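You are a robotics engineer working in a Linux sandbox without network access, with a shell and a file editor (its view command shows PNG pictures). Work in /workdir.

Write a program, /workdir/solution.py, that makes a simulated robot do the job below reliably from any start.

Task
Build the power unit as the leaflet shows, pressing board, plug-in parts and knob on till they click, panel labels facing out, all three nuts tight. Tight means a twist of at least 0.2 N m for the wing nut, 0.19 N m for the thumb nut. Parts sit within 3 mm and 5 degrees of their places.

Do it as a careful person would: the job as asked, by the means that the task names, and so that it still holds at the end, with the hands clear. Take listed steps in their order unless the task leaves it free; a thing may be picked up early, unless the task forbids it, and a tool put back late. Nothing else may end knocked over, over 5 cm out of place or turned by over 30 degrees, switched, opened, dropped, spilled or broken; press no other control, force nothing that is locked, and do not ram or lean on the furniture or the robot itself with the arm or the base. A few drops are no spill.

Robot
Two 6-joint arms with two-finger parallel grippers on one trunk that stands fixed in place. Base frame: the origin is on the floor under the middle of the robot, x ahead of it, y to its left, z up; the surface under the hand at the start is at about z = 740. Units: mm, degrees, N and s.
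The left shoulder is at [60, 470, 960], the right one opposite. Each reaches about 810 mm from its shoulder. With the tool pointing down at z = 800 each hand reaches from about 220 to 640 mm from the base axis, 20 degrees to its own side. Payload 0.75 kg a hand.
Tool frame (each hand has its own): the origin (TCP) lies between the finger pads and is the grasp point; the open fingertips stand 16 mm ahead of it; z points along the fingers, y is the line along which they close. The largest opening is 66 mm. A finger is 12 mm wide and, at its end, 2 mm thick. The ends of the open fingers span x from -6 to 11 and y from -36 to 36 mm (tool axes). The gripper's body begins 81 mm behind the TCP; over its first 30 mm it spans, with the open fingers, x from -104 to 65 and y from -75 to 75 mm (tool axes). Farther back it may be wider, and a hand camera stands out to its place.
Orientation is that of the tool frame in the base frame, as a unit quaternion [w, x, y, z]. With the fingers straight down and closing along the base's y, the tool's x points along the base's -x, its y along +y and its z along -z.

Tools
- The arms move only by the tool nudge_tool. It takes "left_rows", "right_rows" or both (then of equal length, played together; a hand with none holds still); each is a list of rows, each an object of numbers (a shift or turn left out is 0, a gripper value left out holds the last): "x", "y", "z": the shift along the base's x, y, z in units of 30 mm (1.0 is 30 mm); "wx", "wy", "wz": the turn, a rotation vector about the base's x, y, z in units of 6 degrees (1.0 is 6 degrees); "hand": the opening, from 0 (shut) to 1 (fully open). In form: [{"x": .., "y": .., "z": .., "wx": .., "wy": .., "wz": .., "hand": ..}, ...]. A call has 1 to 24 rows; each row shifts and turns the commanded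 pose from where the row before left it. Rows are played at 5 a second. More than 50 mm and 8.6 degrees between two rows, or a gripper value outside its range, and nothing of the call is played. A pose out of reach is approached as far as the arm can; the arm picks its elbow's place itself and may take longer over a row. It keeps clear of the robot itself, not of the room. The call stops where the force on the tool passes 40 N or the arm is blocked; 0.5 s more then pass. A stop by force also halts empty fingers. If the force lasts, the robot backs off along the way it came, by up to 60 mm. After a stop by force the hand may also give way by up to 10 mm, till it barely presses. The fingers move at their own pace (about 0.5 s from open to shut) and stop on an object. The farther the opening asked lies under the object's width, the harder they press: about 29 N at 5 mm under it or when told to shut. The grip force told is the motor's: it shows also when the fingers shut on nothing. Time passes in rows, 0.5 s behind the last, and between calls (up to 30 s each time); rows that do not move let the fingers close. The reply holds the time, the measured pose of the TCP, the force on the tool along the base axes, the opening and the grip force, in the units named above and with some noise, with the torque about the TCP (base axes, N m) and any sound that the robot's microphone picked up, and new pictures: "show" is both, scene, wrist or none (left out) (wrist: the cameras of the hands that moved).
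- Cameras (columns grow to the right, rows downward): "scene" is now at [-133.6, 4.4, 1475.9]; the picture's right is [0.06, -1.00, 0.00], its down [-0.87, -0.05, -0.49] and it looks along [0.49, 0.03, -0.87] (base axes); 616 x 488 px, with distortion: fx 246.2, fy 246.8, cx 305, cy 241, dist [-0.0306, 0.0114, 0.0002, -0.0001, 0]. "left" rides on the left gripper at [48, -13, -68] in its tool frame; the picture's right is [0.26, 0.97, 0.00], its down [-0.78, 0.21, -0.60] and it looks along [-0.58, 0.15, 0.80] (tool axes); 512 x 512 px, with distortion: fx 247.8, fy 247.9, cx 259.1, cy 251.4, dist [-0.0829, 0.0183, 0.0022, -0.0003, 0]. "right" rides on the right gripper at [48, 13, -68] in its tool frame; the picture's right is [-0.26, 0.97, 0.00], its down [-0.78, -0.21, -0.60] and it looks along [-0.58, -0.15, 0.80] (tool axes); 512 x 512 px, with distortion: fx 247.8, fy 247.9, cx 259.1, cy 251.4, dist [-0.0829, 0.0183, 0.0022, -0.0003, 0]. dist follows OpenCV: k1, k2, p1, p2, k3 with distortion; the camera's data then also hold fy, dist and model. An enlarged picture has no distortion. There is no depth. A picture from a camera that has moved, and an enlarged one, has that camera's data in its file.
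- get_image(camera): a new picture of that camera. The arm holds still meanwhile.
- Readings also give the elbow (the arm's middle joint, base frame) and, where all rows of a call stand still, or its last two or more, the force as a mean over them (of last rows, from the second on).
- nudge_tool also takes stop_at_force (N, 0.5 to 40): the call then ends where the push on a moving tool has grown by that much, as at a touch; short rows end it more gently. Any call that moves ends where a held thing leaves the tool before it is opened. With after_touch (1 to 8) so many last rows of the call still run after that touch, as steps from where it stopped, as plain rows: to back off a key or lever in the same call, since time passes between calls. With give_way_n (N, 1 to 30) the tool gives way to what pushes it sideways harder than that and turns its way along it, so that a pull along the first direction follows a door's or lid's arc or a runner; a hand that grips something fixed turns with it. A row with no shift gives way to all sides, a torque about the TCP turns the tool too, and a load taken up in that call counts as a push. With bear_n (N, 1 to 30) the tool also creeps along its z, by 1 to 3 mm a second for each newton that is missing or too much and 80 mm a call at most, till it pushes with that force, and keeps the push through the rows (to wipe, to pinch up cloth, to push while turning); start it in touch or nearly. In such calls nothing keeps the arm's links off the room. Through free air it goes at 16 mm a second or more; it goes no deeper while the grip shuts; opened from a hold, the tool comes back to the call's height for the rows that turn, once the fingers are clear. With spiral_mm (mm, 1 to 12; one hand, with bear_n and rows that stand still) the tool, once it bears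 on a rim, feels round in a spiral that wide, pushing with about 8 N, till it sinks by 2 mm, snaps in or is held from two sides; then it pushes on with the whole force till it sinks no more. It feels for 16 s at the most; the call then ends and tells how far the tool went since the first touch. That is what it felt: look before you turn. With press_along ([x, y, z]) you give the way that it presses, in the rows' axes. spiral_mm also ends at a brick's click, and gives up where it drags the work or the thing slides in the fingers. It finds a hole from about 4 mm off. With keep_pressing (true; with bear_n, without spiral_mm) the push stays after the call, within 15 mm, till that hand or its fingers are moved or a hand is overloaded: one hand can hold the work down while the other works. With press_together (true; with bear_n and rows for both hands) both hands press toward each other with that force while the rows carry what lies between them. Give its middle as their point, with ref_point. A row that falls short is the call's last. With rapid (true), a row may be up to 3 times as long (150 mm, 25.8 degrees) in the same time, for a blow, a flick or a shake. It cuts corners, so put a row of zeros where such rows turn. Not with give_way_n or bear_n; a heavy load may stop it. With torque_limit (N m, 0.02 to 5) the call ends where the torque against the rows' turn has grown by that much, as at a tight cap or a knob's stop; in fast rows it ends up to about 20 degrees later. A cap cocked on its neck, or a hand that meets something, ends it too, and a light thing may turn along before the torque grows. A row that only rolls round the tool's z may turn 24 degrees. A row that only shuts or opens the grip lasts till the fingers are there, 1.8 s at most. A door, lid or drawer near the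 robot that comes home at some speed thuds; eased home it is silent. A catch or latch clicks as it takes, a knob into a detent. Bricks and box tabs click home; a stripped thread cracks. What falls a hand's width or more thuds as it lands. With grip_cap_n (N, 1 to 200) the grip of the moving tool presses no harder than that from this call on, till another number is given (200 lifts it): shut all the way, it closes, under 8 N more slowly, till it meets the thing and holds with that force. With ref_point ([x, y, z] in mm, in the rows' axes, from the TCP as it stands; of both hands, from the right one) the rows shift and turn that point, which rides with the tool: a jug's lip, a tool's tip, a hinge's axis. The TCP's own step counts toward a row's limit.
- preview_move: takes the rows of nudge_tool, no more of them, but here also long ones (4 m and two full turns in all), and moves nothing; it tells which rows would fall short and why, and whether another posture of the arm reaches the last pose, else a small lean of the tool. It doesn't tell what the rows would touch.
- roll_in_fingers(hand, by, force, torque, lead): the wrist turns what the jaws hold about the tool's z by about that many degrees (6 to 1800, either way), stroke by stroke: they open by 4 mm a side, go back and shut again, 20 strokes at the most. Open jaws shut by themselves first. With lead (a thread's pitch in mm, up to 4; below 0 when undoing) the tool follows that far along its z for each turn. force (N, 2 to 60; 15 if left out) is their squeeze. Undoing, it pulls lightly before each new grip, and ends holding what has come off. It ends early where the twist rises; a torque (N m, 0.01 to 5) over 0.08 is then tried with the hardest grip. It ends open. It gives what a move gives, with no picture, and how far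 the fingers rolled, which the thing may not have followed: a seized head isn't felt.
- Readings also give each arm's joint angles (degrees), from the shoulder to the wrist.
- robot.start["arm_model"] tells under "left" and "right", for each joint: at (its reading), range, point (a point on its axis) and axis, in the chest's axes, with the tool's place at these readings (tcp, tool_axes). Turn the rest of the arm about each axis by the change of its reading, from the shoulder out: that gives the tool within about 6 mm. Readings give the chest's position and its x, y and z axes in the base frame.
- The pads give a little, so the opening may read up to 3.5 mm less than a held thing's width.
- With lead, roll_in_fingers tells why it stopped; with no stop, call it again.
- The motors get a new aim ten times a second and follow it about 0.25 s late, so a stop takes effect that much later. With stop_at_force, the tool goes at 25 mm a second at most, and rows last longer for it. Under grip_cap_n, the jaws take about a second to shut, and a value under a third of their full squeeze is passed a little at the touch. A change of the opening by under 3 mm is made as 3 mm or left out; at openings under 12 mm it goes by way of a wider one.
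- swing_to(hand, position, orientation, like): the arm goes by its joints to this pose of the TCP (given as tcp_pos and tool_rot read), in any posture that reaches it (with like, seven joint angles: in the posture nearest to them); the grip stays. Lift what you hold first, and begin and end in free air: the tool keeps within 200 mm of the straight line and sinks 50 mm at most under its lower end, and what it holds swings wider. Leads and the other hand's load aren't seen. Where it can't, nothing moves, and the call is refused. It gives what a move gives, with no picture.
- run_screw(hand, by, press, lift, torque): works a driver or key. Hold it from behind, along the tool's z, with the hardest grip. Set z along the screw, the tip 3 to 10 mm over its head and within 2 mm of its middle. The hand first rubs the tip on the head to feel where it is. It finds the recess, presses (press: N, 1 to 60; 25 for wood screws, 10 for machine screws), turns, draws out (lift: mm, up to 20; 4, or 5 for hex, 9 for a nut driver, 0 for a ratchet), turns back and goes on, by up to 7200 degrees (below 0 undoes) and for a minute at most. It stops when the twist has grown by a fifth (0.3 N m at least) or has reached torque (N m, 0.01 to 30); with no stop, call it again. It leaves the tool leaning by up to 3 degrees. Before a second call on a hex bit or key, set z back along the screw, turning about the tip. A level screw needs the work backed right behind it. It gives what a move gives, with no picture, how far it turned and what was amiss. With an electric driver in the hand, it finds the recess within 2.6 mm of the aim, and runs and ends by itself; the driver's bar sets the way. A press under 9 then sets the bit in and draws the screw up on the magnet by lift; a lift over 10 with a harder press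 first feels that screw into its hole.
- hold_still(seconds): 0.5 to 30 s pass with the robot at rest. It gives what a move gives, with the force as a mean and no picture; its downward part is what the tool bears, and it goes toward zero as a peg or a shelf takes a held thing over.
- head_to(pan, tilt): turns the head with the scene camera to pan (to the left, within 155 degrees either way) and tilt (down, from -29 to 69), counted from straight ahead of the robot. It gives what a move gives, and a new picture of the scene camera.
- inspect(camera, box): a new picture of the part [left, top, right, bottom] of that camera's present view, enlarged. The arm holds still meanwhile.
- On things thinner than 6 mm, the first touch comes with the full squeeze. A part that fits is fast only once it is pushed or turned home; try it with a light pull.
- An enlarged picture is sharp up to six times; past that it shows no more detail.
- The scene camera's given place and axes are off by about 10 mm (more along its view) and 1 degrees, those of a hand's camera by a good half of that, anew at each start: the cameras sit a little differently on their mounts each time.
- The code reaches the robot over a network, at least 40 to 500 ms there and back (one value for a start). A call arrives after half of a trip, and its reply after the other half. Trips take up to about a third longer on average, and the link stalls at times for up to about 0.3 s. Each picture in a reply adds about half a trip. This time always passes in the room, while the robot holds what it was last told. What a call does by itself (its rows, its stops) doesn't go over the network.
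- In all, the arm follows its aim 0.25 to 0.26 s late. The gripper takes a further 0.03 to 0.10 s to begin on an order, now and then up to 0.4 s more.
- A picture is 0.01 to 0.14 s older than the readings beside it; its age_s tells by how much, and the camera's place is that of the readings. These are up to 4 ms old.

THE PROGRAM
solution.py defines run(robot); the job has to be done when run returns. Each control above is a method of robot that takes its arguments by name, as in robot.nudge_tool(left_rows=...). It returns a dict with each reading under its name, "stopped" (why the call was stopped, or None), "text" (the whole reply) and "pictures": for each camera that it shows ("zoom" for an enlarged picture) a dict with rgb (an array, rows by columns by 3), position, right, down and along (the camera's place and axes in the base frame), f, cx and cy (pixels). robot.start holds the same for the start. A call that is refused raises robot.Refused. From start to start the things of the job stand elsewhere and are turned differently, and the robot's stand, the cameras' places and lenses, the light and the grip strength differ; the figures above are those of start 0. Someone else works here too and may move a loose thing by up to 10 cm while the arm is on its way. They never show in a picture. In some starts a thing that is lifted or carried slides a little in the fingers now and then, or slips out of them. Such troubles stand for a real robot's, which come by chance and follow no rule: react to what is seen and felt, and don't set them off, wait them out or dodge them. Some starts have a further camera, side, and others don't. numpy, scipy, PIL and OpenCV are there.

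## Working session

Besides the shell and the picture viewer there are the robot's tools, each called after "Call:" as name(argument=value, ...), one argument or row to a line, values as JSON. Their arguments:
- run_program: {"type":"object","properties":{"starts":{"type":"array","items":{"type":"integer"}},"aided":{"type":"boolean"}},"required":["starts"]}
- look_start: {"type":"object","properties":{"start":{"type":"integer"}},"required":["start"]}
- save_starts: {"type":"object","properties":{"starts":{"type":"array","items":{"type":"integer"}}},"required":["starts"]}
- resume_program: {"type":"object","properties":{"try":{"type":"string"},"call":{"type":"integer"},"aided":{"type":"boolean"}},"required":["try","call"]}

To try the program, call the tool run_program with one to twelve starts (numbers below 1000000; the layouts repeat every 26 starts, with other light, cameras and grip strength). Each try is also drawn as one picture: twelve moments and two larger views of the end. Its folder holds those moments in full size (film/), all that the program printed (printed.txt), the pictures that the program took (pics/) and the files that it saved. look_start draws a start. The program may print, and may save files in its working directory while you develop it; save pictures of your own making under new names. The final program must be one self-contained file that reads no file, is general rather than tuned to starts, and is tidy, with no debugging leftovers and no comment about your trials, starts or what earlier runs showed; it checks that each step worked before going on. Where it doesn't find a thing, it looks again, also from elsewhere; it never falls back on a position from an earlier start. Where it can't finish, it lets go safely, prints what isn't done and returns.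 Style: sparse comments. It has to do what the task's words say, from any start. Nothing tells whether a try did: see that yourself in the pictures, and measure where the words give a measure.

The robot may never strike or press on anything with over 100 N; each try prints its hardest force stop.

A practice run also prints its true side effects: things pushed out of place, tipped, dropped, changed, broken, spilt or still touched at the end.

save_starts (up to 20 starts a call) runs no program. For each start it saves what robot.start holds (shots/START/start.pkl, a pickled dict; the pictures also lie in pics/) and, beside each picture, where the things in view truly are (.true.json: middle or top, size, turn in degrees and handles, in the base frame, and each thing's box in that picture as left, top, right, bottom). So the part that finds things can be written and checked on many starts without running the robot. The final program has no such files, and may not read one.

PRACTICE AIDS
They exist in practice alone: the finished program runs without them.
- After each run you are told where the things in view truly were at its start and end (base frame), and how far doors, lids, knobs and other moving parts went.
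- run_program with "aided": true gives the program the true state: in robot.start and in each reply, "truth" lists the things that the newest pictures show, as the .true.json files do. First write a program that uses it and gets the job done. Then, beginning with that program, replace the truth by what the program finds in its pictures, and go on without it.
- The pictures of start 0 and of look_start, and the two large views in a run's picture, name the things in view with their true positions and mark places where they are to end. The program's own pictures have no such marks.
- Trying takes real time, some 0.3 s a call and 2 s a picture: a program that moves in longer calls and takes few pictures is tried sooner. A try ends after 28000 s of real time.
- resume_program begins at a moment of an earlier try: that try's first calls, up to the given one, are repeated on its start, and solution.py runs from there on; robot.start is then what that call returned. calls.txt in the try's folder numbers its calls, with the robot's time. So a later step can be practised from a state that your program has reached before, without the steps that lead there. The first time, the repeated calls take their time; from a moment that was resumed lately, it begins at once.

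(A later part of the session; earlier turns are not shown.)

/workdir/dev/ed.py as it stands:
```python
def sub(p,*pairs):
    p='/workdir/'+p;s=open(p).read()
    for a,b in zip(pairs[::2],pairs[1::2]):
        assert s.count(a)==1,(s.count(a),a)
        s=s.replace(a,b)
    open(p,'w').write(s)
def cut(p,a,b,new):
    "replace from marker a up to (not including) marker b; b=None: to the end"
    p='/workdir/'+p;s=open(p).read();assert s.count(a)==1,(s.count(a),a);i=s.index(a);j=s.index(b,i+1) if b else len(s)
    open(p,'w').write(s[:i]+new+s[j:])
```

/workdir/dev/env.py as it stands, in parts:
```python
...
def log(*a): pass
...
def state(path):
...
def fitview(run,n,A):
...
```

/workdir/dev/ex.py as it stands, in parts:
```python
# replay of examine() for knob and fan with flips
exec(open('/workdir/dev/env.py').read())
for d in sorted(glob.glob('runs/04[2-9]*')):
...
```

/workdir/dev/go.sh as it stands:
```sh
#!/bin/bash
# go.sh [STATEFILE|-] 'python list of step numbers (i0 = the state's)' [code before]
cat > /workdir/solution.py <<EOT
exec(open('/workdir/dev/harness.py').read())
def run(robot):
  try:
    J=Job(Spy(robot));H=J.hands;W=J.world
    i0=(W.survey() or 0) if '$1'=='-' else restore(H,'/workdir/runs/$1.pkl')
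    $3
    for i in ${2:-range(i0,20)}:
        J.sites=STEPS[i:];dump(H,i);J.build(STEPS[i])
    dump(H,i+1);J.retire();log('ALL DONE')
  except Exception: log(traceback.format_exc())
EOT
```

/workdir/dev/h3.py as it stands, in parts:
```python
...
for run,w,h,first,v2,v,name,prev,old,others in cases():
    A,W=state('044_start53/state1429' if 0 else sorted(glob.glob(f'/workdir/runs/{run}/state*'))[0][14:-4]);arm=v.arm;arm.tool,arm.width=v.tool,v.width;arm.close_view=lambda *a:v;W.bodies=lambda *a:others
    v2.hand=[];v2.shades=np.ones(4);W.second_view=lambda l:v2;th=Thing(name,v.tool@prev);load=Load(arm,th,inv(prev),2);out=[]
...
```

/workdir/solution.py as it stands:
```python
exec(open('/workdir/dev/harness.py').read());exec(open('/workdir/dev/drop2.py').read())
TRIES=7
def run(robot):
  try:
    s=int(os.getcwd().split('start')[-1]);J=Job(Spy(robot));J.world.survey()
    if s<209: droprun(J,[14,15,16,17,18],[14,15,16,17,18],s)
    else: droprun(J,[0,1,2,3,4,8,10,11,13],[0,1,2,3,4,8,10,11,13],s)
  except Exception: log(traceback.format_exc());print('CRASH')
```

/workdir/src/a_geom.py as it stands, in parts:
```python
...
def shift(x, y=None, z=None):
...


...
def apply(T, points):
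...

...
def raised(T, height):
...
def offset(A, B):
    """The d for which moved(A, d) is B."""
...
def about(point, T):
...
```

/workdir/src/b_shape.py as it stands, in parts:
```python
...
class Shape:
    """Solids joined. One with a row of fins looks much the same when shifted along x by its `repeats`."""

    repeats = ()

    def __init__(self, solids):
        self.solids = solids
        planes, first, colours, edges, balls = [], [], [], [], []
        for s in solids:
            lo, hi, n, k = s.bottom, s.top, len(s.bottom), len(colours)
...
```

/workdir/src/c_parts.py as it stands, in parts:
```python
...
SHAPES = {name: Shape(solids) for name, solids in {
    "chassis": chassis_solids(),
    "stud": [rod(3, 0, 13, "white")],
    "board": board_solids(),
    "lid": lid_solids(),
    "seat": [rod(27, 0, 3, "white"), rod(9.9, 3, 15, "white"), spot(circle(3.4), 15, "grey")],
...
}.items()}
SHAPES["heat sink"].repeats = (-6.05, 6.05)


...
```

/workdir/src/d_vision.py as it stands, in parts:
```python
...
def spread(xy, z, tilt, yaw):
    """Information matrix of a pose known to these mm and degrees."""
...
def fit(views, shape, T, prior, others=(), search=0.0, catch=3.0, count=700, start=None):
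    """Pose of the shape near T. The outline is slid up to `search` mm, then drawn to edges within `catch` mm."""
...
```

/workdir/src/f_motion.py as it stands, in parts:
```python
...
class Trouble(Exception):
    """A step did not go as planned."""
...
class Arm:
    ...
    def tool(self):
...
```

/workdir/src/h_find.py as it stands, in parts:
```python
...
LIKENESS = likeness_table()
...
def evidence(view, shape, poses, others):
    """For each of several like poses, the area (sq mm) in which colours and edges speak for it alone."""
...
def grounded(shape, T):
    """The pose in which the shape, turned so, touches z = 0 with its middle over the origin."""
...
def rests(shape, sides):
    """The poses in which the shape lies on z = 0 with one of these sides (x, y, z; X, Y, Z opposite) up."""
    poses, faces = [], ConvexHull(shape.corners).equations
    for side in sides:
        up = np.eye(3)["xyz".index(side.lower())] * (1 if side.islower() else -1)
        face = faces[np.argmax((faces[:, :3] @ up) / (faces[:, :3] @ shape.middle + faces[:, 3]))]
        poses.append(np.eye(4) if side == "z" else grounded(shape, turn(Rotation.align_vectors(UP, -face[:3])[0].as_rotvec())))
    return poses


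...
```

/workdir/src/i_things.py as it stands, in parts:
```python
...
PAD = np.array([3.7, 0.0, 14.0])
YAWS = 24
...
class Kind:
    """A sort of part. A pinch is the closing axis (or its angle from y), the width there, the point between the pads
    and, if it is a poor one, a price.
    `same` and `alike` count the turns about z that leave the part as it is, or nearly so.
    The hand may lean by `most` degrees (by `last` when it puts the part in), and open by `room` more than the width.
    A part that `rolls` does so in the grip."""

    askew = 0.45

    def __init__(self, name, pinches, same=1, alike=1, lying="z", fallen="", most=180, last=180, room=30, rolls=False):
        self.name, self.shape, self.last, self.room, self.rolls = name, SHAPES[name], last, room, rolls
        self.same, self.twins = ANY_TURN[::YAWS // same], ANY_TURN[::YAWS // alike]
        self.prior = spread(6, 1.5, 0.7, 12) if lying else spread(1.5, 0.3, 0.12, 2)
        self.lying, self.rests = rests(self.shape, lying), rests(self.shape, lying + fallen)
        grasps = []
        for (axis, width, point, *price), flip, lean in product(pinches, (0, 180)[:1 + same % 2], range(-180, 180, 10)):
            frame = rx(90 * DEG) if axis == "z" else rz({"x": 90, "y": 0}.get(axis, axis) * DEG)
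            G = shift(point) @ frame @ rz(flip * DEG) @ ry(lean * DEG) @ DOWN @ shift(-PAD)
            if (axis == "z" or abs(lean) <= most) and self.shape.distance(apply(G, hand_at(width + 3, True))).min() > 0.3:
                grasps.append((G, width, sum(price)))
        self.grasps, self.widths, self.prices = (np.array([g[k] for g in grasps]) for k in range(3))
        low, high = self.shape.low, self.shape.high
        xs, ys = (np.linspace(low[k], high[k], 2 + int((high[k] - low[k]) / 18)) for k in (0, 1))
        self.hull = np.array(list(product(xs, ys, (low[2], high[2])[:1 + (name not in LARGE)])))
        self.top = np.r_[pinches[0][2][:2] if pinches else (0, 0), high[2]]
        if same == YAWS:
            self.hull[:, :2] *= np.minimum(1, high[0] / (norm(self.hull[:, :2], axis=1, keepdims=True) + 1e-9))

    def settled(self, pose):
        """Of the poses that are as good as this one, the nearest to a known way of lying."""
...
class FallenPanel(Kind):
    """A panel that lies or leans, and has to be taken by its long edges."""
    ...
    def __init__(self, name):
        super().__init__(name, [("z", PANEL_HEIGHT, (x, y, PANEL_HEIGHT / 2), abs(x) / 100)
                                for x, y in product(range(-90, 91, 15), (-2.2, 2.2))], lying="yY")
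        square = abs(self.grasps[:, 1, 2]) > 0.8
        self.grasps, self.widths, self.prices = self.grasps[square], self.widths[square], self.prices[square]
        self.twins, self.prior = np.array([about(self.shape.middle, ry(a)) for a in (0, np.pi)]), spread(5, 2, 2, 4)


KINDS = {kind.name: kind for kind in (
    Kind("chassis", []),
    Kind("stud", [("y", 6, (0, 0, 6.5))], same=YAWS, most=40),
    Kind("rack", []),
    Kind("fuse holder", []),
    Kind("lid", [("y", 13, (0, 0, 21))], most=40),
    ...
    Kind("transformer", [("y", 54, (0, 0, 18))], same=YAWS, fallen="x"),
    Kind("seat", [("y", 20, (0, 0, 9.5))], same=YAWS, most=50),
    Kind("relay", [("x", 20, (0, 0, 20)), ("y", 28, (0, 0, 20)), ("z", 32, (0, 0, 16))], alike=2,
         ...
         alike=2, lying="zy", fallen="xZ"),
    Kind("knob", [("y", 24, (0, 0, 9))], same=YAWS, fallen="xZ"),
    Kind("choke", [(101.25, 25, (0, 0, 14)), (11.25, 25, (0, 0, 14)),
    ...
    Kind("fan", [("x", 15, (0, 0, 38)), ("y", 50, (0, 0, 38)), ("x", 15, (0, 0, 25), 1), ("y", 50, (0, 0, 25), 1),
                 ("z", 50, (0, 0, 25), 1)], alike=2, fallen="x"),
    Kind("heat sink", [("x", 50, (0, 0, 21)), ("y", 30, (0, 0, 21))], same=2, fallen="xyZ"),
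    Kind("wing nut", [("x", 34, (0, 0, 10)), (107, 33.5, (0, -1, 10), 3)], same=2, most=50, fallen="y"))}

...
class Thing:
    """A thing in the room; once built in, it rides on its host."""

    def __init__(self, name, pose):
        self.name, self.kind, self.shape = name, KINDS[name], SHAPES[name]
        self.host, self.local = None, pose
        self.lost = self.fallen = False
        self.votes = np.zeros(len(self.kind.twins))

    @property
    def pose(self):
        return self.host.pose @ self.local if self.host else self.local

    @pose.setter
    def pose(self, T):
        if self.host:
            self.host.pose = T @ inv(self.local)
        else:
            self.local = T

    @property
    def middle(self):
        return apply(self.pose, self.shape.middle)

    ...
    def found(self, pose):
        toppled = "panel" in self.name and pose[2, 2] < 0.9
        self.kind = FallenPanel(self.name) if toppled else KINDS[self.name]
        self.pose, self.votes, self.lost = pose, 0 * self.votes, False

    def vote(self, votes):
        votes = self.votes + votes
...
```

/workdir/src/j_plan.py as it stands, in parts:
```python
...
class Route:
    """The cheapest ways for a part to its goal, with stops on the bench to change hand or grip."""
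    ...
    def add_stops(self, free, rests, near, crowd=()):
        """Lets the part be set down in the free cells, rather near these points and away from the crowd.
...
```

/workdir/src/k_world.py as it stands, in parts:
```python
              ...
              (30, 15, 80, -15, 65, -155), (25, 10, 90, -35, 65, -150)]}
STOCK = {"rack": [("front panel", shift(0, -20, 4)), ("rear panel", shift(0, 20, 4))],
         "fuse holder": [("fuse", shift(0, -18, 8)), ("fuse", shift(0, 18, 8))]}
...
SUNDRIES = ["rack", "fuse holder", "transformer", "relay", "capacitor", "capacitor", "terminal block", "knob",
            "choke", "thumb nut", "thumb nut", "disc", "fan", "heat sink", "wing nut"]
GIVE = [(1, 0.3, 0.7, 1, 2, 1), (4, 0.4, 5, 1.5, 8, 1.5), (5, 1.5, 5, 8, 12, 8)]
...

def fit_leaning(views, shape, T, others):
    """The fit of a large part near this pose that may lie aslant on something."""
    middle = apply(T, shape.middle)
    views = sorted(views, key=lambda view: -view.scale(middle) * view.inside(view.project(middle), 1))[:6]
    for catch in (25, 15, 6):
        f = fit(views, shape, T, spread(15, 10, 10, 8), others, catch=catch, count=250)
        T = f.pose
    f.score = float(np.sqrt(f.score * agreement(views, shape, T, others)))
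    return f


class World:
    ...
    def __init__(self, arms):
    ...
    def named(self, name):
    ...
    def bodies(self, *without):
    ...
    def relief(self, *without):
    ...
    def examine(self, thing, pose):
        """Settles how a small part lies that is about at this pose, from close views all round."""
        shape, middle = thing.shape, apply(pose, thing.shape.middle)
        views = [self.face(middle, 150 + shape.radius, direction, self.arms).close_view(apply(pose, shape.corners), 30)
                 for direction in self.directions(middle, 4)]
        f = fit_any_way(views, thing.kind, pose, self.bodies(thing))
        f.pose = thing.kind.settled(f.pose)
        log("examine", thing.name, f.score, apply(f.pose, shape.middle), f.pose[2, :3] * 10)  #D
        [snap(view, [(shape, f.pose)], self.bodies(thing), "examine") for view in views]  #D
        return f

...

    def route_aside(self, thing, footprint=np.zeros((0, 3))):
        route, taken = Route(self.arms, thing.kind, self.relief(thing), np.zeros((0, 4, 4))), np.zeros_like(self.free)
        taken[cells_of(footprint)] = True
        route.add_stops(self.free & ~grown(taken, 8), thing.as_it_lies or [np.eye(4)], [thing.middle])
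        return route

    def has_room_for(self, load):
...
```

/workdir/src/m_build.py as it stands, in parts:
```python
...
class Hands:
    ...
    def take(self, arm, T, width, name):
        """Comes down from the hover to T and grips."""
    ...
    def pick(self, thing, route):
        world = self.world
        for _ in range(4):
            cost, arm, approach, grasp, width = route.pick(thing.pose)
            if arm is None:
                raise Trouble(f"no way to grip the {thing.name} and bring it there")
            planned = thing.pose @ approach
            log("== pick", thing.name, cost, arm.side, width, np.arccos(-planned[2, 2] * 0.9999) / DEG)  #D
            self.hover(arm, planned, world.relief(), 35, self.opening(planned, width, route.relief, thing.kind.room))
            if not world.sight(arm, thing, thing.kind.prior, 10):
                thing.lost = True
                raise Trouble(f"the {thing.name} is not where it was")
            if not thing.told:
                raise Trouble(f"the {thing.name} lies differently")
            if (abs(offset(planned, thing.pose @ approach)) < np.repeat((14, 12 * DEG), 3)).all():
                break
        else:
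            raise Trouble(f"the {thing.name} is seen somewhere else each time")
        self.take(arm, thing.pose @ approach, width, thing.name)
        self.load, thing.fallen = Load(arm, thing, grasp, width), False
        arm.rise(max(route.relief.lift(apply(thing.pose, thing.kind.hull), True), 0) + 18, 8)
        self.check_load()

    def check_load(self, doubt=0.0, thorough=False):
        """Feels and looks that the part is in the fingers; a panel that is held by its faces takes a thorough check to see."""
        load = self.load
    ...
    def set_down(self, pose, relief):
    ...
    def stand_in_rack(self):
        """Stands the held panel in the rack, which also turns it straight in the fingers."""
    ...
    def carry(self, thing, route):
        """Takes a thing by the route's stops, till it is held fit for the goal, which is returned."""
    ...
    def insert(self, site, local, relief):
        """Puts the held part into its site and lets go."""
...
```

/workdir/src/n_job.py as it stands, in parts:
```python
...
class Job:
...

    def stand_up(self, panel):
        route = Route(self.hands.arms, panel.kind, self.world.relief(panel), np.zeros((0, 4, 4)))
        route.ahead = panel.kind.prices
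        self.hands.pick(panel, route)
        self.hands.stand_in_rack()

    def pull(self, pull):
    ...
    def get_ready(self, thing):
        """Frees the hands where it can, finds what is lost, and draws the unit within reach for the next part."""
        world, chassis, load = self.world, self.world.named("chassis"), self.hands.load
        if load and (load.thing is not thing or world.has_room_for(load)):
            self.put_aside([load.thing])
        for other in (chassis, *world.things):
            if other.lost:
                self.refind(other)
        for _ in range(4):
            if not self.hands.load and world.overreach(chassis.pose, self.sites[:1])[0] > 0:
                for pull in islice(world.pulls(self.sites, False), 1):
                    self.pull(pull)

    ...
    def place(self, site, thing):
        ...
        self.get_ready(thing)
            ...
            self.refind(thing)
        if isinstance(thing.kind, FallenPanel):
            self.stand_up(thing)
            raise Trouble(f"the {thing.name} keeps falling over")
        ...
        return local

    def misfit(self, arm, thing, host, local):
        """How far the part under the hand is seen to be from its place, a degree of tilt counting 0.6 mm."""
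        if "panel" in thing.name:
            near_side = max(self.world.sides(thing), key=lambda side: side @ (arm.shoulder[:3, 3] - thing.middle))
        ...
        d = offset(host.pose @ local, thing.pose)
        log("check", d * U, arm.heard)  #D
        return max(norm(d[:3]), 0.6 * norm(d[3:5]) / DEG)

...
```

```bash
cd /workdir && python3 - <<'EOF'
import sys;sys.path.insert(0,'dev')
from ed import *
sub('src/c_parts.py','SHAPES["heat sink"].repeats = (-6.05, 6.05)\n','SHAPES["heat sink"].repeats, SHAPES["lid"].repeats = (-6.05, 6.05), (-10, 10)\n')
sub('src/b_shape.py','One with a row of fins looks','One with a row of fins or vents looks')
sub('src/d_vision.py','''        for _ in range(4):
            other = fit(views, shape, expected''','''        for _ in range(10):
            other = fit(views, shape, expected''')
sub('src/i_things.py',
'''    `same` and `alike` count the turns about z that leave the part as it is, or nearly so.
''','''    `same` and `alike` count the turns about z that leave the part as it is, or nearly so; `flips` those about x.
''',
'''    def __init__(self, name, pinches, same=1, alike=1, lying="z", fallen="", most=180, last=180, room=30, rolls=False):''',
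'''    def __init__(self, name, pinches, same=1, alike=1, flips=1, lying="z", fallen="", most=180, last=180, room=30, rolls=False):''',
'''        self.prior = spread(6, 1.5''','''        self.flips = np.array([about(self.shape.middle, rx(2 * np.pi * k / flips)) for k in range(flips)])
        self.prior = spread(6, 1.5''',
'range(-90, 91, 15), (-2.2, 2.2))]','range(-112, 113, 14), (-2.2, 2.2))]',
'''Kind("seat", [("y", 20, (0, 0, 9.5))], same=YAWS, most=50),''','''Kind("seat", [("y", 20, (0, 0, 9.5)), ("y", 54, (0, 0, 1.5), 3)], same=YAWS, fallen="xZ", most=130),''',
'''Kind("knob", [("y", 24, (0, 0, 9))], same=YAWS, fallen="xZ"),''','''Kind("knob", [("y", 24, (0, 0, 9))], same=YAWS, flips=2, fallen="xZ"),''',
'''alike=2, fallen="x"),''','''alike=2, flips=4, fallen="x"),''',
'''same=2, most=50, fallen="y"))}''','''same=2, fallen="y", most=110))}''',
'''        self.lost = self.fallen = False
''','''        self.lost, self.fallen, self.misses = False, False, 0
''',
'''    @property
    def told(self):''','''    @property
    def overturned(self):
        """Whether it lies so that no mere changes of grip get it upright."""
        return self.pose[2, 2] < (0.9 if "panel" in self.name else 0 if self.name in ("seat", "wing nut") else -2)

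    @property
    def told(self):''',
'''        toppled = "panel" in self.name and pose[2, 2] < 0.9
        self.kind = FallenPanel(self.name) if toppled else KINDS[self.name]
        self.pose, self.votes, self.lost = pose, 0 * self.votes, False
''','''        self.pose, self.votes, self.lost = pose, 0 * self.votes, False
        self.kind = FallenPanel(self.name) if "panel" in self.name and self.overturned else KINDS[self.name]
''')
sub('src/m_build.py','''        self.take(arm, thing.pose @ approach, width, thing.name)
''','''        try:
            self.take(arm, thing.pose @ approach, width, thing.name)
        except Trouble:
            thing.misses += 1
            thing.lost = thing.fallen = thing.misses % 3 == 0
            raise
''')
sub('src/k_world.py','''        f.pose = thing.kind.settled(f.pose)
''','''        if len(thing.kind.flips) > 1:
            f.pose = right_way_up(views, thing, f.pose, self.bodies(thing))
        f.pose = thing.kind.settled(f.pose)
''',
'''def fit_leaning(views''','''def right_way_up(views, thing, pose, others):
    """Of the poses with this outline, the one that the markings speak for, else the one that took the least tumbling."""
    ways = (thing.kind.flips[:, None] @ thing.kind.twins).reshape(-1, 4, 4)
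    votes = sum(evidence(view, thing.shape, fit(view, thing.shape, pose, spread(2, 2, 2, 2), others).pose @ ways, others)
                for view in views)
    return pose @ ways[np.argmax(votes - [3 * norm(offset(thing.pose, T)[3:]) for T in pose @ ways])]


def fit_leaning(views''',
'''    def route_aside(self, thing, footprint=np.zeros((0, 3))):''','''    def route_aside(self, thing, footprint=np.zeros((0, 3)), ways=()):''',
'''thing.as_it_lies or [np.eye(4)], [thing.middle])
        return route
''','''ways or thing.as_it_lies or [np.eye(4)], [thing.middle])
        return route

    def route_upright(self, thing):
        """The route that leaves an overturned part as nearly upright as a hand can; it tips the rest of the way."""
        for tilt in np.arange(25, 100, 5) * DEG:
            leans = [rx(tilt), rx(-tilt)] if len(thing.kind.same) < YAWS else [ry(tilt)]
            route = self.route_aside(thing, ways=[grounded(thing.shape, lean) for lean in leans])
            if route.pick(thing.pose).arm:
                return route
        raise Trouble(f"the {thing.name} cannot be turned upright")
''')
sub('src/n_job.py','''    def stand_up(self, panel):
        route = Route(self.hands.arms, panel.kind, self.world.relief(panel), np.zeros((0, 4, 4)))
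        route.ahead = panel.kind.prices
        self.hands.pick(panel, route)
        self.hands.stand_in_rack()
''','''    def stand_up(self, thing):
        if "panel" in thing.name:
            route = Route(self.hands.arms, thing.kind, self.world.relief(thing), np.zeros((0, 4, 4)))
            route.ahead = thing.kind.prices
            self.hands.pick(thing, route)
            self.hands.stand_in_rack()
        else:
            self.hands.carry(thing, self.world.route_upright(thing))
            thing.lost = True
''','''        if isinstance(thing.kind, FallenPanel):
''','''        if thing.overturned and not hands.load:
''',
'''        log("check", d * U, arm.heard)  #D
''','''        depth = thing.middle - (arm.tool @ arm.kin.eye)[:3, 3]
        d[:3] -= depth * min(d[2], 0) / depth[2]
        log("check", d * U, arm.heard)  #D
''',
'''        """How far the part under the hand is seen to be from its place, a degree of tilt counting 0.6 mm."""''',
'''        """How far the part under the hand is seen to be from its place, a degree of tilt counting 0.6 mm.
        If it seems to lie too deep, its distance from the camera is misjudged."""''')
EOF
cat > /tmp/t1.py <<'EOF'
exec(open('/workdir/dev/env.py').read())
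def laststate(run,n): return max(k for k in(int(f.split('state')[-1][:-4]) for f in glob.glob(f'runs/{run}/state*')) if k<=n)
A,W=state('046_start211/state%d'%laststate('046_start211',363));t=W.named('wing nut');t.pose=fitview('046_start211',363,A)[1]
def show(t):
    t0=time.time()
    try: r=W.route_upright(t)
    except Trouble as e: print(e);return
    p=r.pick(t.pose);c,P,_=r.put(p.arm,p.grasp,p.width)
    print(t.name,t.pose[2,:3],round(p.cost,1),p.arm.side,p.width,'pick tilt',np.arccos(-(t.pose@p.approach)[2,2])//DEG,'put tilt',np.arccos(-(P@p.grasp)[2,2])//DEG,'part tilt',np.arccos(P[2,2])//DEG,round(time.time()-t0))
show(t);print([r[2,:3] for r in t.kind.rests])
for yaw in(0,60,120,180,240,300): t.pose=shift(420,-20,BENCH)@rz(yaw*DEG)@t.kind.rests[1];show(t)
t.pose=shift(344,-74,740);s=W.named('seat');s.host=None
for r in s.kind.rests[1:]:
    for yaw in(0,120,240): s.pose=shift(290,120,BENCH)@rz(yaw*DEG)@r;show(s)
A,W=state('046_start203/state%d'%laststate('046_start203',78));t=W.named('front panel');t.found(fitview('046_start203',78,A)[1])
r=Route(W.arms,t.kind,W.relief(t),np.zeros((0,4,4)));r.ahead=t.kind.prices;p=r.pick(t.pose);print(p.cost,p.arm and apply(p.grasp,PAD))
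EOF
python3 /tmp/t1.py
```

```text
the wing nut cannot be turned upright
[array([0., 0., 1.]), array([0.13, 0.99, 0.  ])]
the wing nut cannot be turned upright
the wing nut cannot be turned upright
the wing nut cannot be turned upright
the wing nut cannot be turned upright
the wing nut cannot be turned upright
the wing nut cannot be turned upright
seat [ 0.57  0.06 -0.82] 10.7 left 54 pick tilt 52.0 put tilt 44.0 part tilt 54.0 3
seat [ 0.57  0.06 -0.82] 12.4 left 54 pick tilt 45.0 put tilt 60.0 part tilt 40.0 2
seat [ 0.57  0.06 -0.82] 8.5 left 54 pick tilt 45.0 put tilt 60.0 part tilt 40.0 2
seat [ 0.  0. -1.] 8.7 left 54 pick tilt 60.0 put tilt 44.0 part tilt 75.0 4
seat [ 0.  0. -1.] 8.7 left 54 pick tilt 60.0 put tilt 44.0 part tilt 75.0 3
seat [ 0.  0. -1.] 8.7 left 54 pick tilt 60.0 put tilt 44.0 part tilt 75.0 3
4.1036026957631115 [98.    2.2  30.75]
```

```bash
cd /workdir && python3 - <<'EOF'
import sys;sys.path.insert(0,'dev')
from ed import *
sub('src/h_find.py','''with one of these sides (x, y, z; X, Y, Z opposite) up."""''','''with one of these sides up."""''',
'''        up = np.eye(3)["xyz".index(side.lower())] * (1 if side.islower() else -1)
        face = faces[np.argmax((faces[:, :3] @ up) / (''','''        face = faces[np.argmax((faces[:, :3] @ SIDES[side]) / (''')
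sub('src/i_things.py','''[("x", 34, (0, 0, 10)), (107, 33.5, (0, -1, 10), 3)], same=2, fallen="y", most=110))}''',
'''[("x", 34, (0, 0, 10)), (107, 33.5, (0, -1, 10), 3), ("x", 34, (0, 1, 7.5), 2)],
         same=2, fallen="ydZ", most=120))}''',
'''0 if self.name in ("seat", "wing nut") else -2)''','''0.3 if self.name in ("seat", "wing nut") else -2)''')
EOF
sed -n 1,22p src/h_find.py
```

```text
# ---------------------------------------------------------------- finding things by their colours

def likeness_table():
    """For each colour code, how much it looks like each colour of the palette in any shade."""
    look = (np.indices((32, 32, 32)).reshape(3, -1).T * 8 + 3.5) @ OPPONENT.T
    tint, own = look[:, None, 1:] / (look[:, None, :1] + 0.12), LOOKS[:, 1:] / (LOOKS[:, :1] + 0.12)
    strength = norm(own, axis=1)
    paler = ((tint - own) * unit(own)).sum(2)
    aside = norm(tint - own - paler[..., None] * unit(own), axis=2)
    shade = np.log(np.maximum(look[:, :1] + 0.1, 0.16) / (LOOKS[:, 0] + 0.1))
    off = ((paler / (0.15 + 0.2 * np.maximum(strength - 0.4, 0))) ** 2 + (aside / (0.14 + 0.03 * strength)) ** 2
           + (np.maximum(abs(shade + 0.17) - 0.38, 0) / 0.15) ** 2)
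    return np.float32(np.vstack([1 / (1 + (off / 2.5) ** 2), np.zeros(len(LOOKS))]))


LIKENESS = likeness_table()
HIDDEN = len(LIKENESS) - 1
SECOND_GUESSES = [[(20, 0), (-20, 0), (45, 0), (-45, 0), (90, 0)], [(180, 0), (0, -20), (0, 20), (0, -45), (0, 45), (180, 0)]]
```

```bash
cd /workdir && python3 - <<'EOF'
import sys;sys.path.insert(0,'dev')
from ed import *
sub('src/h_find.py','HIDDEN = len(LIKENESS) - 1\n','HIDDEN = len(LIKENESS) - 1\nSIDES = dict(x=(1, 0, 0), y=(0, 1, 0), z=(0, 0, 1), Y=(0, -1, 0), Z=(0, 0, -1), d=(0, 1, -1))\n')
sub('src/k_world.py','np.arange(25, 100, 5) * DEG','np.r_[0, 25:85:5] * DEG')
EOF
sed -i 's/t.kind.rests\[1\];show(t)/t.kind.rests[2];show(t)\nfor k in(1,3): t.pose=shift(420,-20,BENCH)@t.kind.rests[k];show(t)/; /^t.pose=shift(344/,$d' /tmp/t1.py; python3 /tmp/t1.py
```

```text
wing nut [ 0.    0.69 -0.72] 9.5 right 34.0 pick tilt 26.0 put tilt 55.0 part tilt 55.0 4
[array([0., 0., 1.]), array([0.13, 0.99, 0.  ]), array([ 0.  ,  0.69, -0.72]), array([ 0.,  0., -1.])]
the wing nut cannot be turned upright
the wing nut cannot be turned upright
the wing nut cannot be turned upright
the wing nut cannot be turned upright
the wing nut cannot be turned upright
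the wing nut cannot be turned upright
the wing nut cannot be turned upright
the wing nut cannot be turned upright
```

```bash
cd /workdir && sed -i 's/shift(420,-20,BENCH)/shift(285,130,BENCH)/g' /tmp/t1.py; python3 /tmp/t1.py
```

```text
wing nut [ 0.    0.69 -0.72] 9.5 right 34.0 pick tilt 26.0 put tilt 55.0 part tilt 55.0 3
[array([0., 0., 1.]), array([0.13, 0.99, 0.  ]), array([ 0.  ,  0.69, -0.72]), array([ 0.,  0., -1.])]
wing nut [ 0.    0.69 -0.72] 7.5 right 34.0 pick tilt 56.0 put tilt 39.0 part tilt 40.0 2
wing nut [ 0.    0.69 -0.72] 5.1 left 34.0 pick tilt 46.0 put tilt 39.0 part tilt 49.0 3
wing nut [ 0.    0.69 -0.72] 9.4 left 34.0 pick tilt 56.0 put tilt 39.0 part tilt 40.0 2
wing nut [ 0.    0.69 -0.72] 8.3 left 34.0 pick tilt 56.0 put tilt 39.0 part tilt 40.0 2
wing nut [ 0.    0.69 -0.72] 4.1 left 34.0 pick tilt 16.0 put tilt 39.0 part tilt 79.0 6
wing nut [ 0.    0.69 -0.72] 3.9 left 34.0 pick tilt 16.0 put tilt 39.0 part tilt 79.0 6
wing nut [0.13 0.99 0.  ] 6.9 left 34.0 pick tilt 40.0 put tilt 50.0 part tilt 0.0 0
the wing nut cannot be turned upright
```

```bash
cd /workdir && python3 - <<'EOF'
import sys;sys.path.insert(0,'dev')
from ed import *
cut('src/k_world.py','        for tilt in np.r_[0, 25:85:5] * DEG:','        raise Trouble(f"the {thing.name} cannot be turned upright")','''        for tilt in np.array([0, 35, 45, 60, 75, 90]) * DEG:
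            leans = [rx(tilt), rx(-tilt)] if len(thing.kind.same) < YAWS else [ry(tilt)]
            aside = self.route_aside(thing, ways=[raised(grounded(thing.shape, lean), 3) for lean in leans])
            route = Route(self.arms, thing.kind, aside.relief, aside.stops[:, 0])
            route.add_stops(self.free, thing.as_it_lies or [np.eye(4)], [thing.middle])
            if route.pick(thing.pose).arm:
                return route
''')
sub('src/i_things.py','same=2, fallen="ydZ", most=120))}','same=2, fallen="ydZ", most=140))}')
sub('src/n_job.py','''            self.hands.carry(thing, self.world.route_upright(thing))
''','''            route = self.world.route_upright(thing)
            self.hands.set_down(self.hands.carry(thing, route), route.relief)
''')
EOF
cat >> /tmp/t1.py <<'EOF'
t.pose=shift(344,-74,740);s=W.named('seat');s.host=None
for r in s.kind.rests[1:]:
    for yaw in(0,180): s.pose=s.kind.settled(shift(290,120,BENCH)@rz(yaw*DEG)@r);show(s)
EOF
python3 /tmp/t1.py
```

```text
wing nut [ 0.    0.69 -0.72] 11.5 right 34.0 pick tilt 3.0 put tilt 3.0 part tilt 136.0 5
[array([0., 0., 1.]), array([0.13, 0.99, 0.  ]), array([ 0.  ,  0.69, -0.72]), array([ 0.,  0., -1.])]
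wing nut [ 0.    0.69 -0.72] 8.6 right 34.0 pick tilt 56.0 put tilt 44.0 part tilt 34.0 3
wing nut [ 0.    0.69 -0.72] 5.8 left 34.0 pick tilt 46.0 put tilt 29.0 part tilt 59.0 6
wing nut [ 0.    0.69 -0.72] 10.6 left 34.0 pick tilt 56.0 put tilt 44.0 part tilt 34.0 3
wing nut [ 0.    0.69 -0.72] 9.5 left 34.0 pick tilt 56.0 put tilt 44.0 part tilt 34.0 3
wing nut [ 0.    0.69 -0.72] 11.5 left 34.0 pick tilt 3.0 put tilt 3.0 part tilt 136.0 6
wing nut [ 0.    0.69 -0.72] 11.5 left 34.0 pick tilt 3.0 put tilt 3.0 part tilt 136.0 6
wing nut [0.13 0.99 0.  ] 7.8 left 34.0 pick tilt 50.0 put tilt 39.0 part tilt 0.0 1
wing nut [ 0.  0. -1.] 6.6 left 34.0 pick tilt 50.0 put tilt 40.0 part tilt 89.0 9
seat [ 0.57  0.06 -0.82] 23.2 left 54 pick tilt 15.0 put tilt 15.0 part tilt 144.0 2
seat [ 0.57  0.06 -0.82] 23.1 left 54 pick tilt 15.0 put tilt 15.0 part tilt 144.0 2
the seat cannot be turned upright
the seat cannot be turned upright
```

```bash
cd /workdir && python3 - <<'EOF'
import sys;sys.path.insert(0,'dev')
from ed import *
sub('src/k_world.py','''            leans = [rx(tilt), rx(-tilt)] if len(thing.kind.same) < YAWS else [ry(tilt)]
            aside = self.route_aside(thing, ways=[raised(grounded(thing.shape, lean), 3) for lean in leans])
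            route = Route(self.arms, thing.kind, aside.relief, aside.stops[:, 0])
''','''            aside = self.route_aside(thing, ways=[raised(grounded(thing.shape, rx(tilt)), 3)])
            route = Route(self.arms, thing.kind, aside.relief, aside.stops.reshape(-1, 4, 4))
''')
EOF
python3 /tmp/t1.py
for r in 211 204 203 200; do grep STATE runs/046_start$r/log.txt | tail -1; done; sed -n 345,348p runs/046_start211/calls.txt
```

```text
wing nut [ 0.    0.69 -0.72] 11.5 right 34.0 pick tilt 3.0 put tilt 3.0 part tilt 136.0 5
[array([0., 0., 1.]), array([0.13, 0.99, 0.  ]), array([ 0.  ,  0.69, -0.72]), array([ 0.,  0., -1.])]
wing nut [ 0.    0.69 -0.72] 8.6 right 34.0 pick tilt 56.0 put tilt 44.0 part tilt 34.0 2
wing nut [ 0.    0.69 -0.72] 5.8 left 34.0 pick tilt 46.0 put tilt 29.0 part tilt 59.0 5
wing nut [ 0.    0.69 -0.72] 10.6 left 34.0 pick tilt 56.0 put tilt 44.0 part tilt 34.0 3
wing nut [ 0.    0.69 -0.72] 9.5 left 34.0 pick tilt 56.0 put tilt 44.0 part tilt 34.0 3
wing nut [ 0.    0.69 -0.72] 11.5 left 34.0 pick tilt 3.0 put tilt 3.0 part tilt 136.0 6
wing nut [ 0.    0.69 -0.72] 11.5 left 34.0 pick tilt 3.0 put tilt 3.0 part tilt 136.0 6
wing nut [0.13 0.99 0.  ] 7.8 left 34.0 pick tilt 50.0 put tilt 39.0 part tilt 0.0 1
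wing nut [ 0.  0. -1.] 6.6 left 34.0 pick tilt 50.0 put tilt 40.0 part tilt 89.0 8
seat [ 0.57  0.06 -0.82] 21.3 left 54 pick tilt 15.0 put tilt 15.0 part tilt 144.0 4
seat [ 0.57  0.06 -0.82] 21.2 left 54 pick tilt 15.0 put tilt 15.0 part tilt 144.0 4
seat [ 0.  0. -1.] 15.7 left 54 pick tilt 60.0 put tilt 44.0 part tilt 75.0 6
seat [ 0.  0. -1.] 15.7 left 54 pick tilt 60.0 put tilt 44.0 part tilt 75.0 5
332 701 #### STATE 4 wing nut
401 645 #### STATE 17 knob
56 92 #### STATE 14 front panel
273 476 #### STATE 16 lid
345 727.0 s nudge_tool
346 728.4 s nudge_tool
347 730.6 s nudge_tool
348 731.1 s get_image
```

```bash
cd /workdir && cat > dev/lost.sh <<'EOF'
#!/bin/bash
# lost.sh RUN STATE CALL NAME STEPS: go on with the named part fallen under the lower hand
/workdir/dev/go.sh $1/state$2 "$5" "NOW[0]=$3;a=min(H.arms,key=lambda a:a.parked);t=min((t for t in W.things if t.name=='$4' and not t.host),key=lambda t:norm(t.middle-a.tool[:3,3]));t.pose=shift(*(a.tool-t.pose)[:2,3],0)@t.pose;t.lost=t.fallen=True;$6"
EOF
chmod +x dev/lost.sh; dev/lost.sh 046_start211 332 346 "wing nut" "[4]" "J.tighten=lambda *a:True"
```

```text
(no output)
```

Call:
resume_program(
  try="046_start211",
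  call=346,
  aided=true,
)

```text
start 211: the program ran to its end; ended at 972 s after 94 calls; force stops 0; side effects: none; picture: runs/047_start211/film.png
truly, at the start (base frame, mm): unit chassis middle [448.0, 90.0, 781.0], turned -91.0 degrees; white transformer seat middle [299.0, 203.0, 747.0], turned -74.0 degrees; ring transformer middle [263.0, 105.0, 755.0], turned 6.0 degrees; clamp disc middle [288.0, 17.0, 744.0], turned 101.0 degrees; case fan middle [634.0, -119.0, 765.0], turned 110.0 degrees; white front panel middle [490.0, 405.0, 775.0], turned -90.0 degrees; black rear panel middle [530.0, 405.0, 775.0], turned -90.0 degrees; unit lid middle [346.0, 428.0, 753.0], turned 74.0 degrees; main board middle [515.0, -145.0, 752.0], turned -90.0 degrees; blue capacitor middle [412.0, -129.0, 752.0], turned 130.0 degrees; blue capacitor middle [653.0, -293.0, 752.0], turned -66.0 degrees; yellow choke middle [358.0, -324.0, 751.0], turned -69.0 degrees; red relay middle [498.0, -388.0, 751.0], turned -78.0 degrees; black heat sink middle [502.0, -320.0, 756.0], turned -93.0 degrees; white fuse middle [276.0, -125.0, 755.0], turned -90.0 degrees; white fuse middle [312.0, -125.0, 755.0], turned -90.0 degrees
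truly, at the end (base frame, mm): unit chassis middle [448.0, 90.0, 781.0], turned -91.0 degrees; white transformer seat middle [497.0, 168.0, 753.0], turned -106.0 degrees; ring transformer middle [497.0, 168.0, 764.0], turned -30.0 degrees; clamp disc middle [497.0, 169.0, 783.0], turned 50.0 degrees; case fan middle [634.0, -119.0, 765.0], turned 110.0 degrees; white front panel middle [490.0, 405.0, 775.0], turned -90.0 degrees; black rear panel middle [530.0, 405.0, 775.0], turned -90.0 degrees; unit lid middle [346.0, 428.0, 753.0], turned 74.0 degrees; main board middle [462.0, 49.0, 764.0], turned -90.0 degrees; blue capacitor middle [412.0, -129.0, 752.0], turned 130.0 degrees; blue capacitor middle [653.0, -293.0, 752.0], turned -66.0 degrees; yellow choke middle [358.0, -324.0, 751.0], turned -69.0 degrees; red relay middle [498.0, -388.0, 751.0], turned -78.0 degrees; black heat sink middle [502.0, -320.0, 756.0], turned -93.0 degrees; white fuse middle [276.0, -125.0, 755.0], turned -90.0 degrees; white fuse middle [312.0, -125.0, 755.0], turned -90.0 degrees
```

```bash
cd /workdir && cut -d' ' -f1,3- runs/047_start211/log.txt | grep -v " play \| unit " | cut -c1-85
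```

```text
346 #### STATE 4 wing nut
347   TEXT right hand out of reach, approached as far as the arm can: row 3 (row 3: j
347 !!! TROUBLE the right arm fell short (out of reach)
355   TEXT left hand out of reach, approached as far as the arm can: row 17 (row 17: 
355 !!! TROUBLE the left arm fell short (out of reach)
364 search wing nut [(0.62, 345, -75, 746), (0.51, 343, -77, 749), (0.3, 306, -154, 7
374 examine wing nut 0.61 [344.5 -74.3 746.2] [-0.1 7.0 -7.2]
374 == pick wing nut 8.20 right 34.00 25.92
377 sight wing nut 0.74 0.58 447 [-0.3 -0.5 -0.4 -0.0 0.1 0.1]
381 at [-0.4 -0.6 0.3 -0.3 0.4 -0.4]
382 grip 32.40 29.30
384 anchor [-0.3 -1.5 0.0 3.9 0.3 -8.8]
384 held 0.73 469 [-0.3 -1.5 0.0 3.9 0.3 -8.8] 32.40
384 put 3.97 True [297.6 142.1 749.2]
387 held 0.70 471 [-0.0 0.0 -0.0 -0.0 -0.0 0.0] 32.40
395 down [-1.3 1.7 -4.7 0.6 -0.2 -0.8]
398 !!! TROUBLE the wing nut keeps falling over
408 search wing nut [(0.71, 293, 156, 746)]
419 examine wing nut 0.68 [292.9 156.1 746.4] [0.1 6.9 -7.2]
419 == pick wing nut 10.65 left 34.00 36.12
422 sight wing nut 0.68 0.73 467 [-0.6 -0.1 -0.9 -0.0 -0.1 0.0]
426 at [0.7 0.4 -0.4 -0.0 0.4 0.5]
427 grip 21.10 27.30
428 !!! TROUBLE a poor grip on the wing nut
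430 == pick wing nut 10.65 left 34.00 36.13
432 sight wing nut 0.77 0.70 460 [-2.4 -2.1 -0.4 0.0 -0.1 9.8]
436 at [1.2 -1.2 1.0 -0.3 -0.5 0.6]
437 grip 20.80 29.60
438 !!! TROUBLE a poor grip on the wing nut
440 Traceback (most recent call last):
 File "solution.py", line 8, in run
   J.sites=STEPS[i:];dump(H,i);J.build(STEPS[i])
                               ~~~~~~~^^^^^^^^^^
 File "/workdir/src/n_job.py", line 163, in build
   local = self.persist(self.place, site, thing)
 File "/workdir/src/n_job.py", line 21, in persist
   raise Trouble(last)
<run_path>.Trouble: poor grip on the wing nut
```

```bash
cd /workdir && grep TEXT runs/047_start211/log.txt | cut -c1-330; grep "^347\|^355" runs/047_start211/trace.txt; python3 - <<'EOF'
import sys;sys.path.insert(0,'dev')
from ed import *
sub('src/k_world.py','[0, 35, 45, 60, 75, 90]','[0, 26, 36, 60, 75, 90]')
sub('src/i_things.py','("x", 34, (0, 1, 7.5), 2)','("x", 34, (0, 0, 6.5), 0.3)')
EOF
python3 /tmp/t1.py | head -9; grep -h "out of reach" runs/04[346]*/log.txt | grep TEXT | cut -c1-260 | head -5;  dev/lost.sh 046_start211 332 346 "wing nut" "[4]" "J.tighten=lambda *a:True;t.pose=shift(305,-10,750)"
```

```text
347 730   TEXT right hand out of reach, approached as far as the arm can: row 3 (row 3: joint 2 at its end (1 is at the shoulder); short by 31.0 mm and 6.0 degrees)
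355 751   TEXT left hand out of reach, approached as far as the arm can: row 17 (row 17: joint 5 at its end (1 is at the shoulder); short by 38.0 mm and 4.0 degrees)
347 r 17 [-47.1 377.5 -91.4] [305.7 75.5 742.3] [67.3 69.9 30.2 -2.9 78.0 -47.3] [-4.5 -11.4 5.4] 65.9
355 l 21 [-281.9 -119.9 83.9] [53.9 509.0 1143.9] [106.7 -53.2 108.6 -4.8 125.6 70.4] [0.5 2.1 4.3] 65.9
wing nut [ 0.    0.69 -0.72] 4.7 right 34.0 pick tilt 3.0 put tilt 3.0 part tilt 136.0 4
[array([0., 0., 1.]), array([0.13, 0.99, 0.  ]), array([ 0.  ,  0.69, -0.72]), array([ 0.,  0., -1.])]
wing nut [ 0.    0.69 -0.72] 8.5 right 34.0 pick tilt 56.0 put tilt 43.0 part tilt 35.0 4
wing nut [ 0.    0.69 -0.72] 3.7 left 34.0 pick tilt 46.0 put tilt 29.0 part tilt 59.0 5
wing nut [ 0.    0.69 -0.72] 10.5 left 34.0 pick tilt 56.0 put tilt 43.0 part tilt 35.0 4
wing nut [ 0.    0.69 -0.72] 9.4 left 34.0 pick tilt 56.0 put tilt 43.0 part tilt 35.0 4
wing nut [ 0.    0.69 -0.72] 4.7 left 34.0 pick tilt 3.0 put tilt 3.0 part tilt 136.0 5
wing nut [ 0.    0.69 -0.72] 4.7 left 34.0 pick tilt 3.0 put tilt 3.0 part tilt 136.0 5
wing nut [0.13 0.99 0.  ] 7.8 left 34.0 pick tilt 50.0 put tilt 39.0 part tilt 0.0 1
1435 1800   TEXT left hand out of reach, approached as far as the arm can: row 8 (row 8: the arm is stretched; short by 20.0 mm and 2.0 degrees)
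1653 2431   TEXT left hand out of reach, approached as far as the arm can: row 14 (row 14: the arm is stretched; short by 10.0 mm and 0.0 degrees)
```

Call:
resume_program(
  try="046_start211",
  call=346,
  aided=true,
)

```text
start 211: the program ran to its end; ended at 980 s after 106 calls; force stops 0; side effects: none; picture: runs/048_start211/film.png
truly, at the start (base frame, mm): unit chassis middle [448.0, 90.0, 781.0], turned -91.0 degrees; white transformer seat middle [299.0, 203.0, 747.0], turned -74.0 degrees; ring transformer middle [263.0, 105.0, 755.0], turned 6.0 degrees; clamp disc middle [288.0, 17.0, 744.0], turned 101.0 degrees; case fan middle [634.0, -119.0, 765.0], turned 110.0 degrees; white front panel middle [490.0, 405.0, 775.0], turned -90.0 degrees; black rear panel middle [530.0, 405.0, 775.0], turned -90.0 degrees; unit lid middle [346.0, 428.0, 753.0], turned 74.0 degrees; main board middle [515.0, -145.0, 752.0], turned -90.0 degrees; blue capacitor middle [412.0, -129.0, 752.0], turned 130.0 degrees; blue capacitor middle [653.0, -293.0, 752.0], turned -66.0 degrees; yellow choke middle [358.0, -324.0, 751.0], turned -69.0 degrees; red relay middle [498.0, -388.0, 751.0], turned -78.0 degrees; black heat sink middle [502.0, -320.0, 756.0], turned -93.0 degrees; white fuse middle [276.0, -125.0, 755.0], turned -90.0 degrees; white fuse middle [312.0, -125.0, 755.0], turned -90.0 degrees
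truly, at the end (base frame, mm): unit chassis middle [448.0, 90.0, 781.0], turned -91.0 degrees; white transformer seat middle [497.0, 168.0, 753.0], turned -106.0 degrees; ring transformer middle [497.0, 168.0, 764.0], turned -30.0 degrees; clamp disc middle [497.0, 169.0, 783.0], turned 50.0 degrees; case fan middle [634.0, -119.0, 765.0], turned 110.0 degrees; white front panel middle [490.0, 405.0, 775.0], turned -90.0 degrees; black rear panel middle [530.0, 405.0, 775.0], turned -90.0 degrees; unit lid middle [346.0, 428.0, 753.0], turned 74.0 degrees; main board middle [462.0, 49.0, 764.0], turned -90.0 degrees; blue capacitor middle [412.0, -129.0, 752.0], turned 130.0 degrees; blue capacitor middle [653.0, -293.0, 752.0], turned -66.0 degrees; yellow choke middle [358.0, -324.0, 751.0], turned -69.0 degrees; red relay middle [498.0, -388.0, 751.0], turned -78.0 degrees; black heat sink middle [502.0, -320.0, 756.0], turned -93.0 degrees; white fuse middle [276.0, -125.0, 755.0], turned -90.0 degrees; white fuse middle [312.0, -125.0, 755.0], turned -90.0 degrees
```

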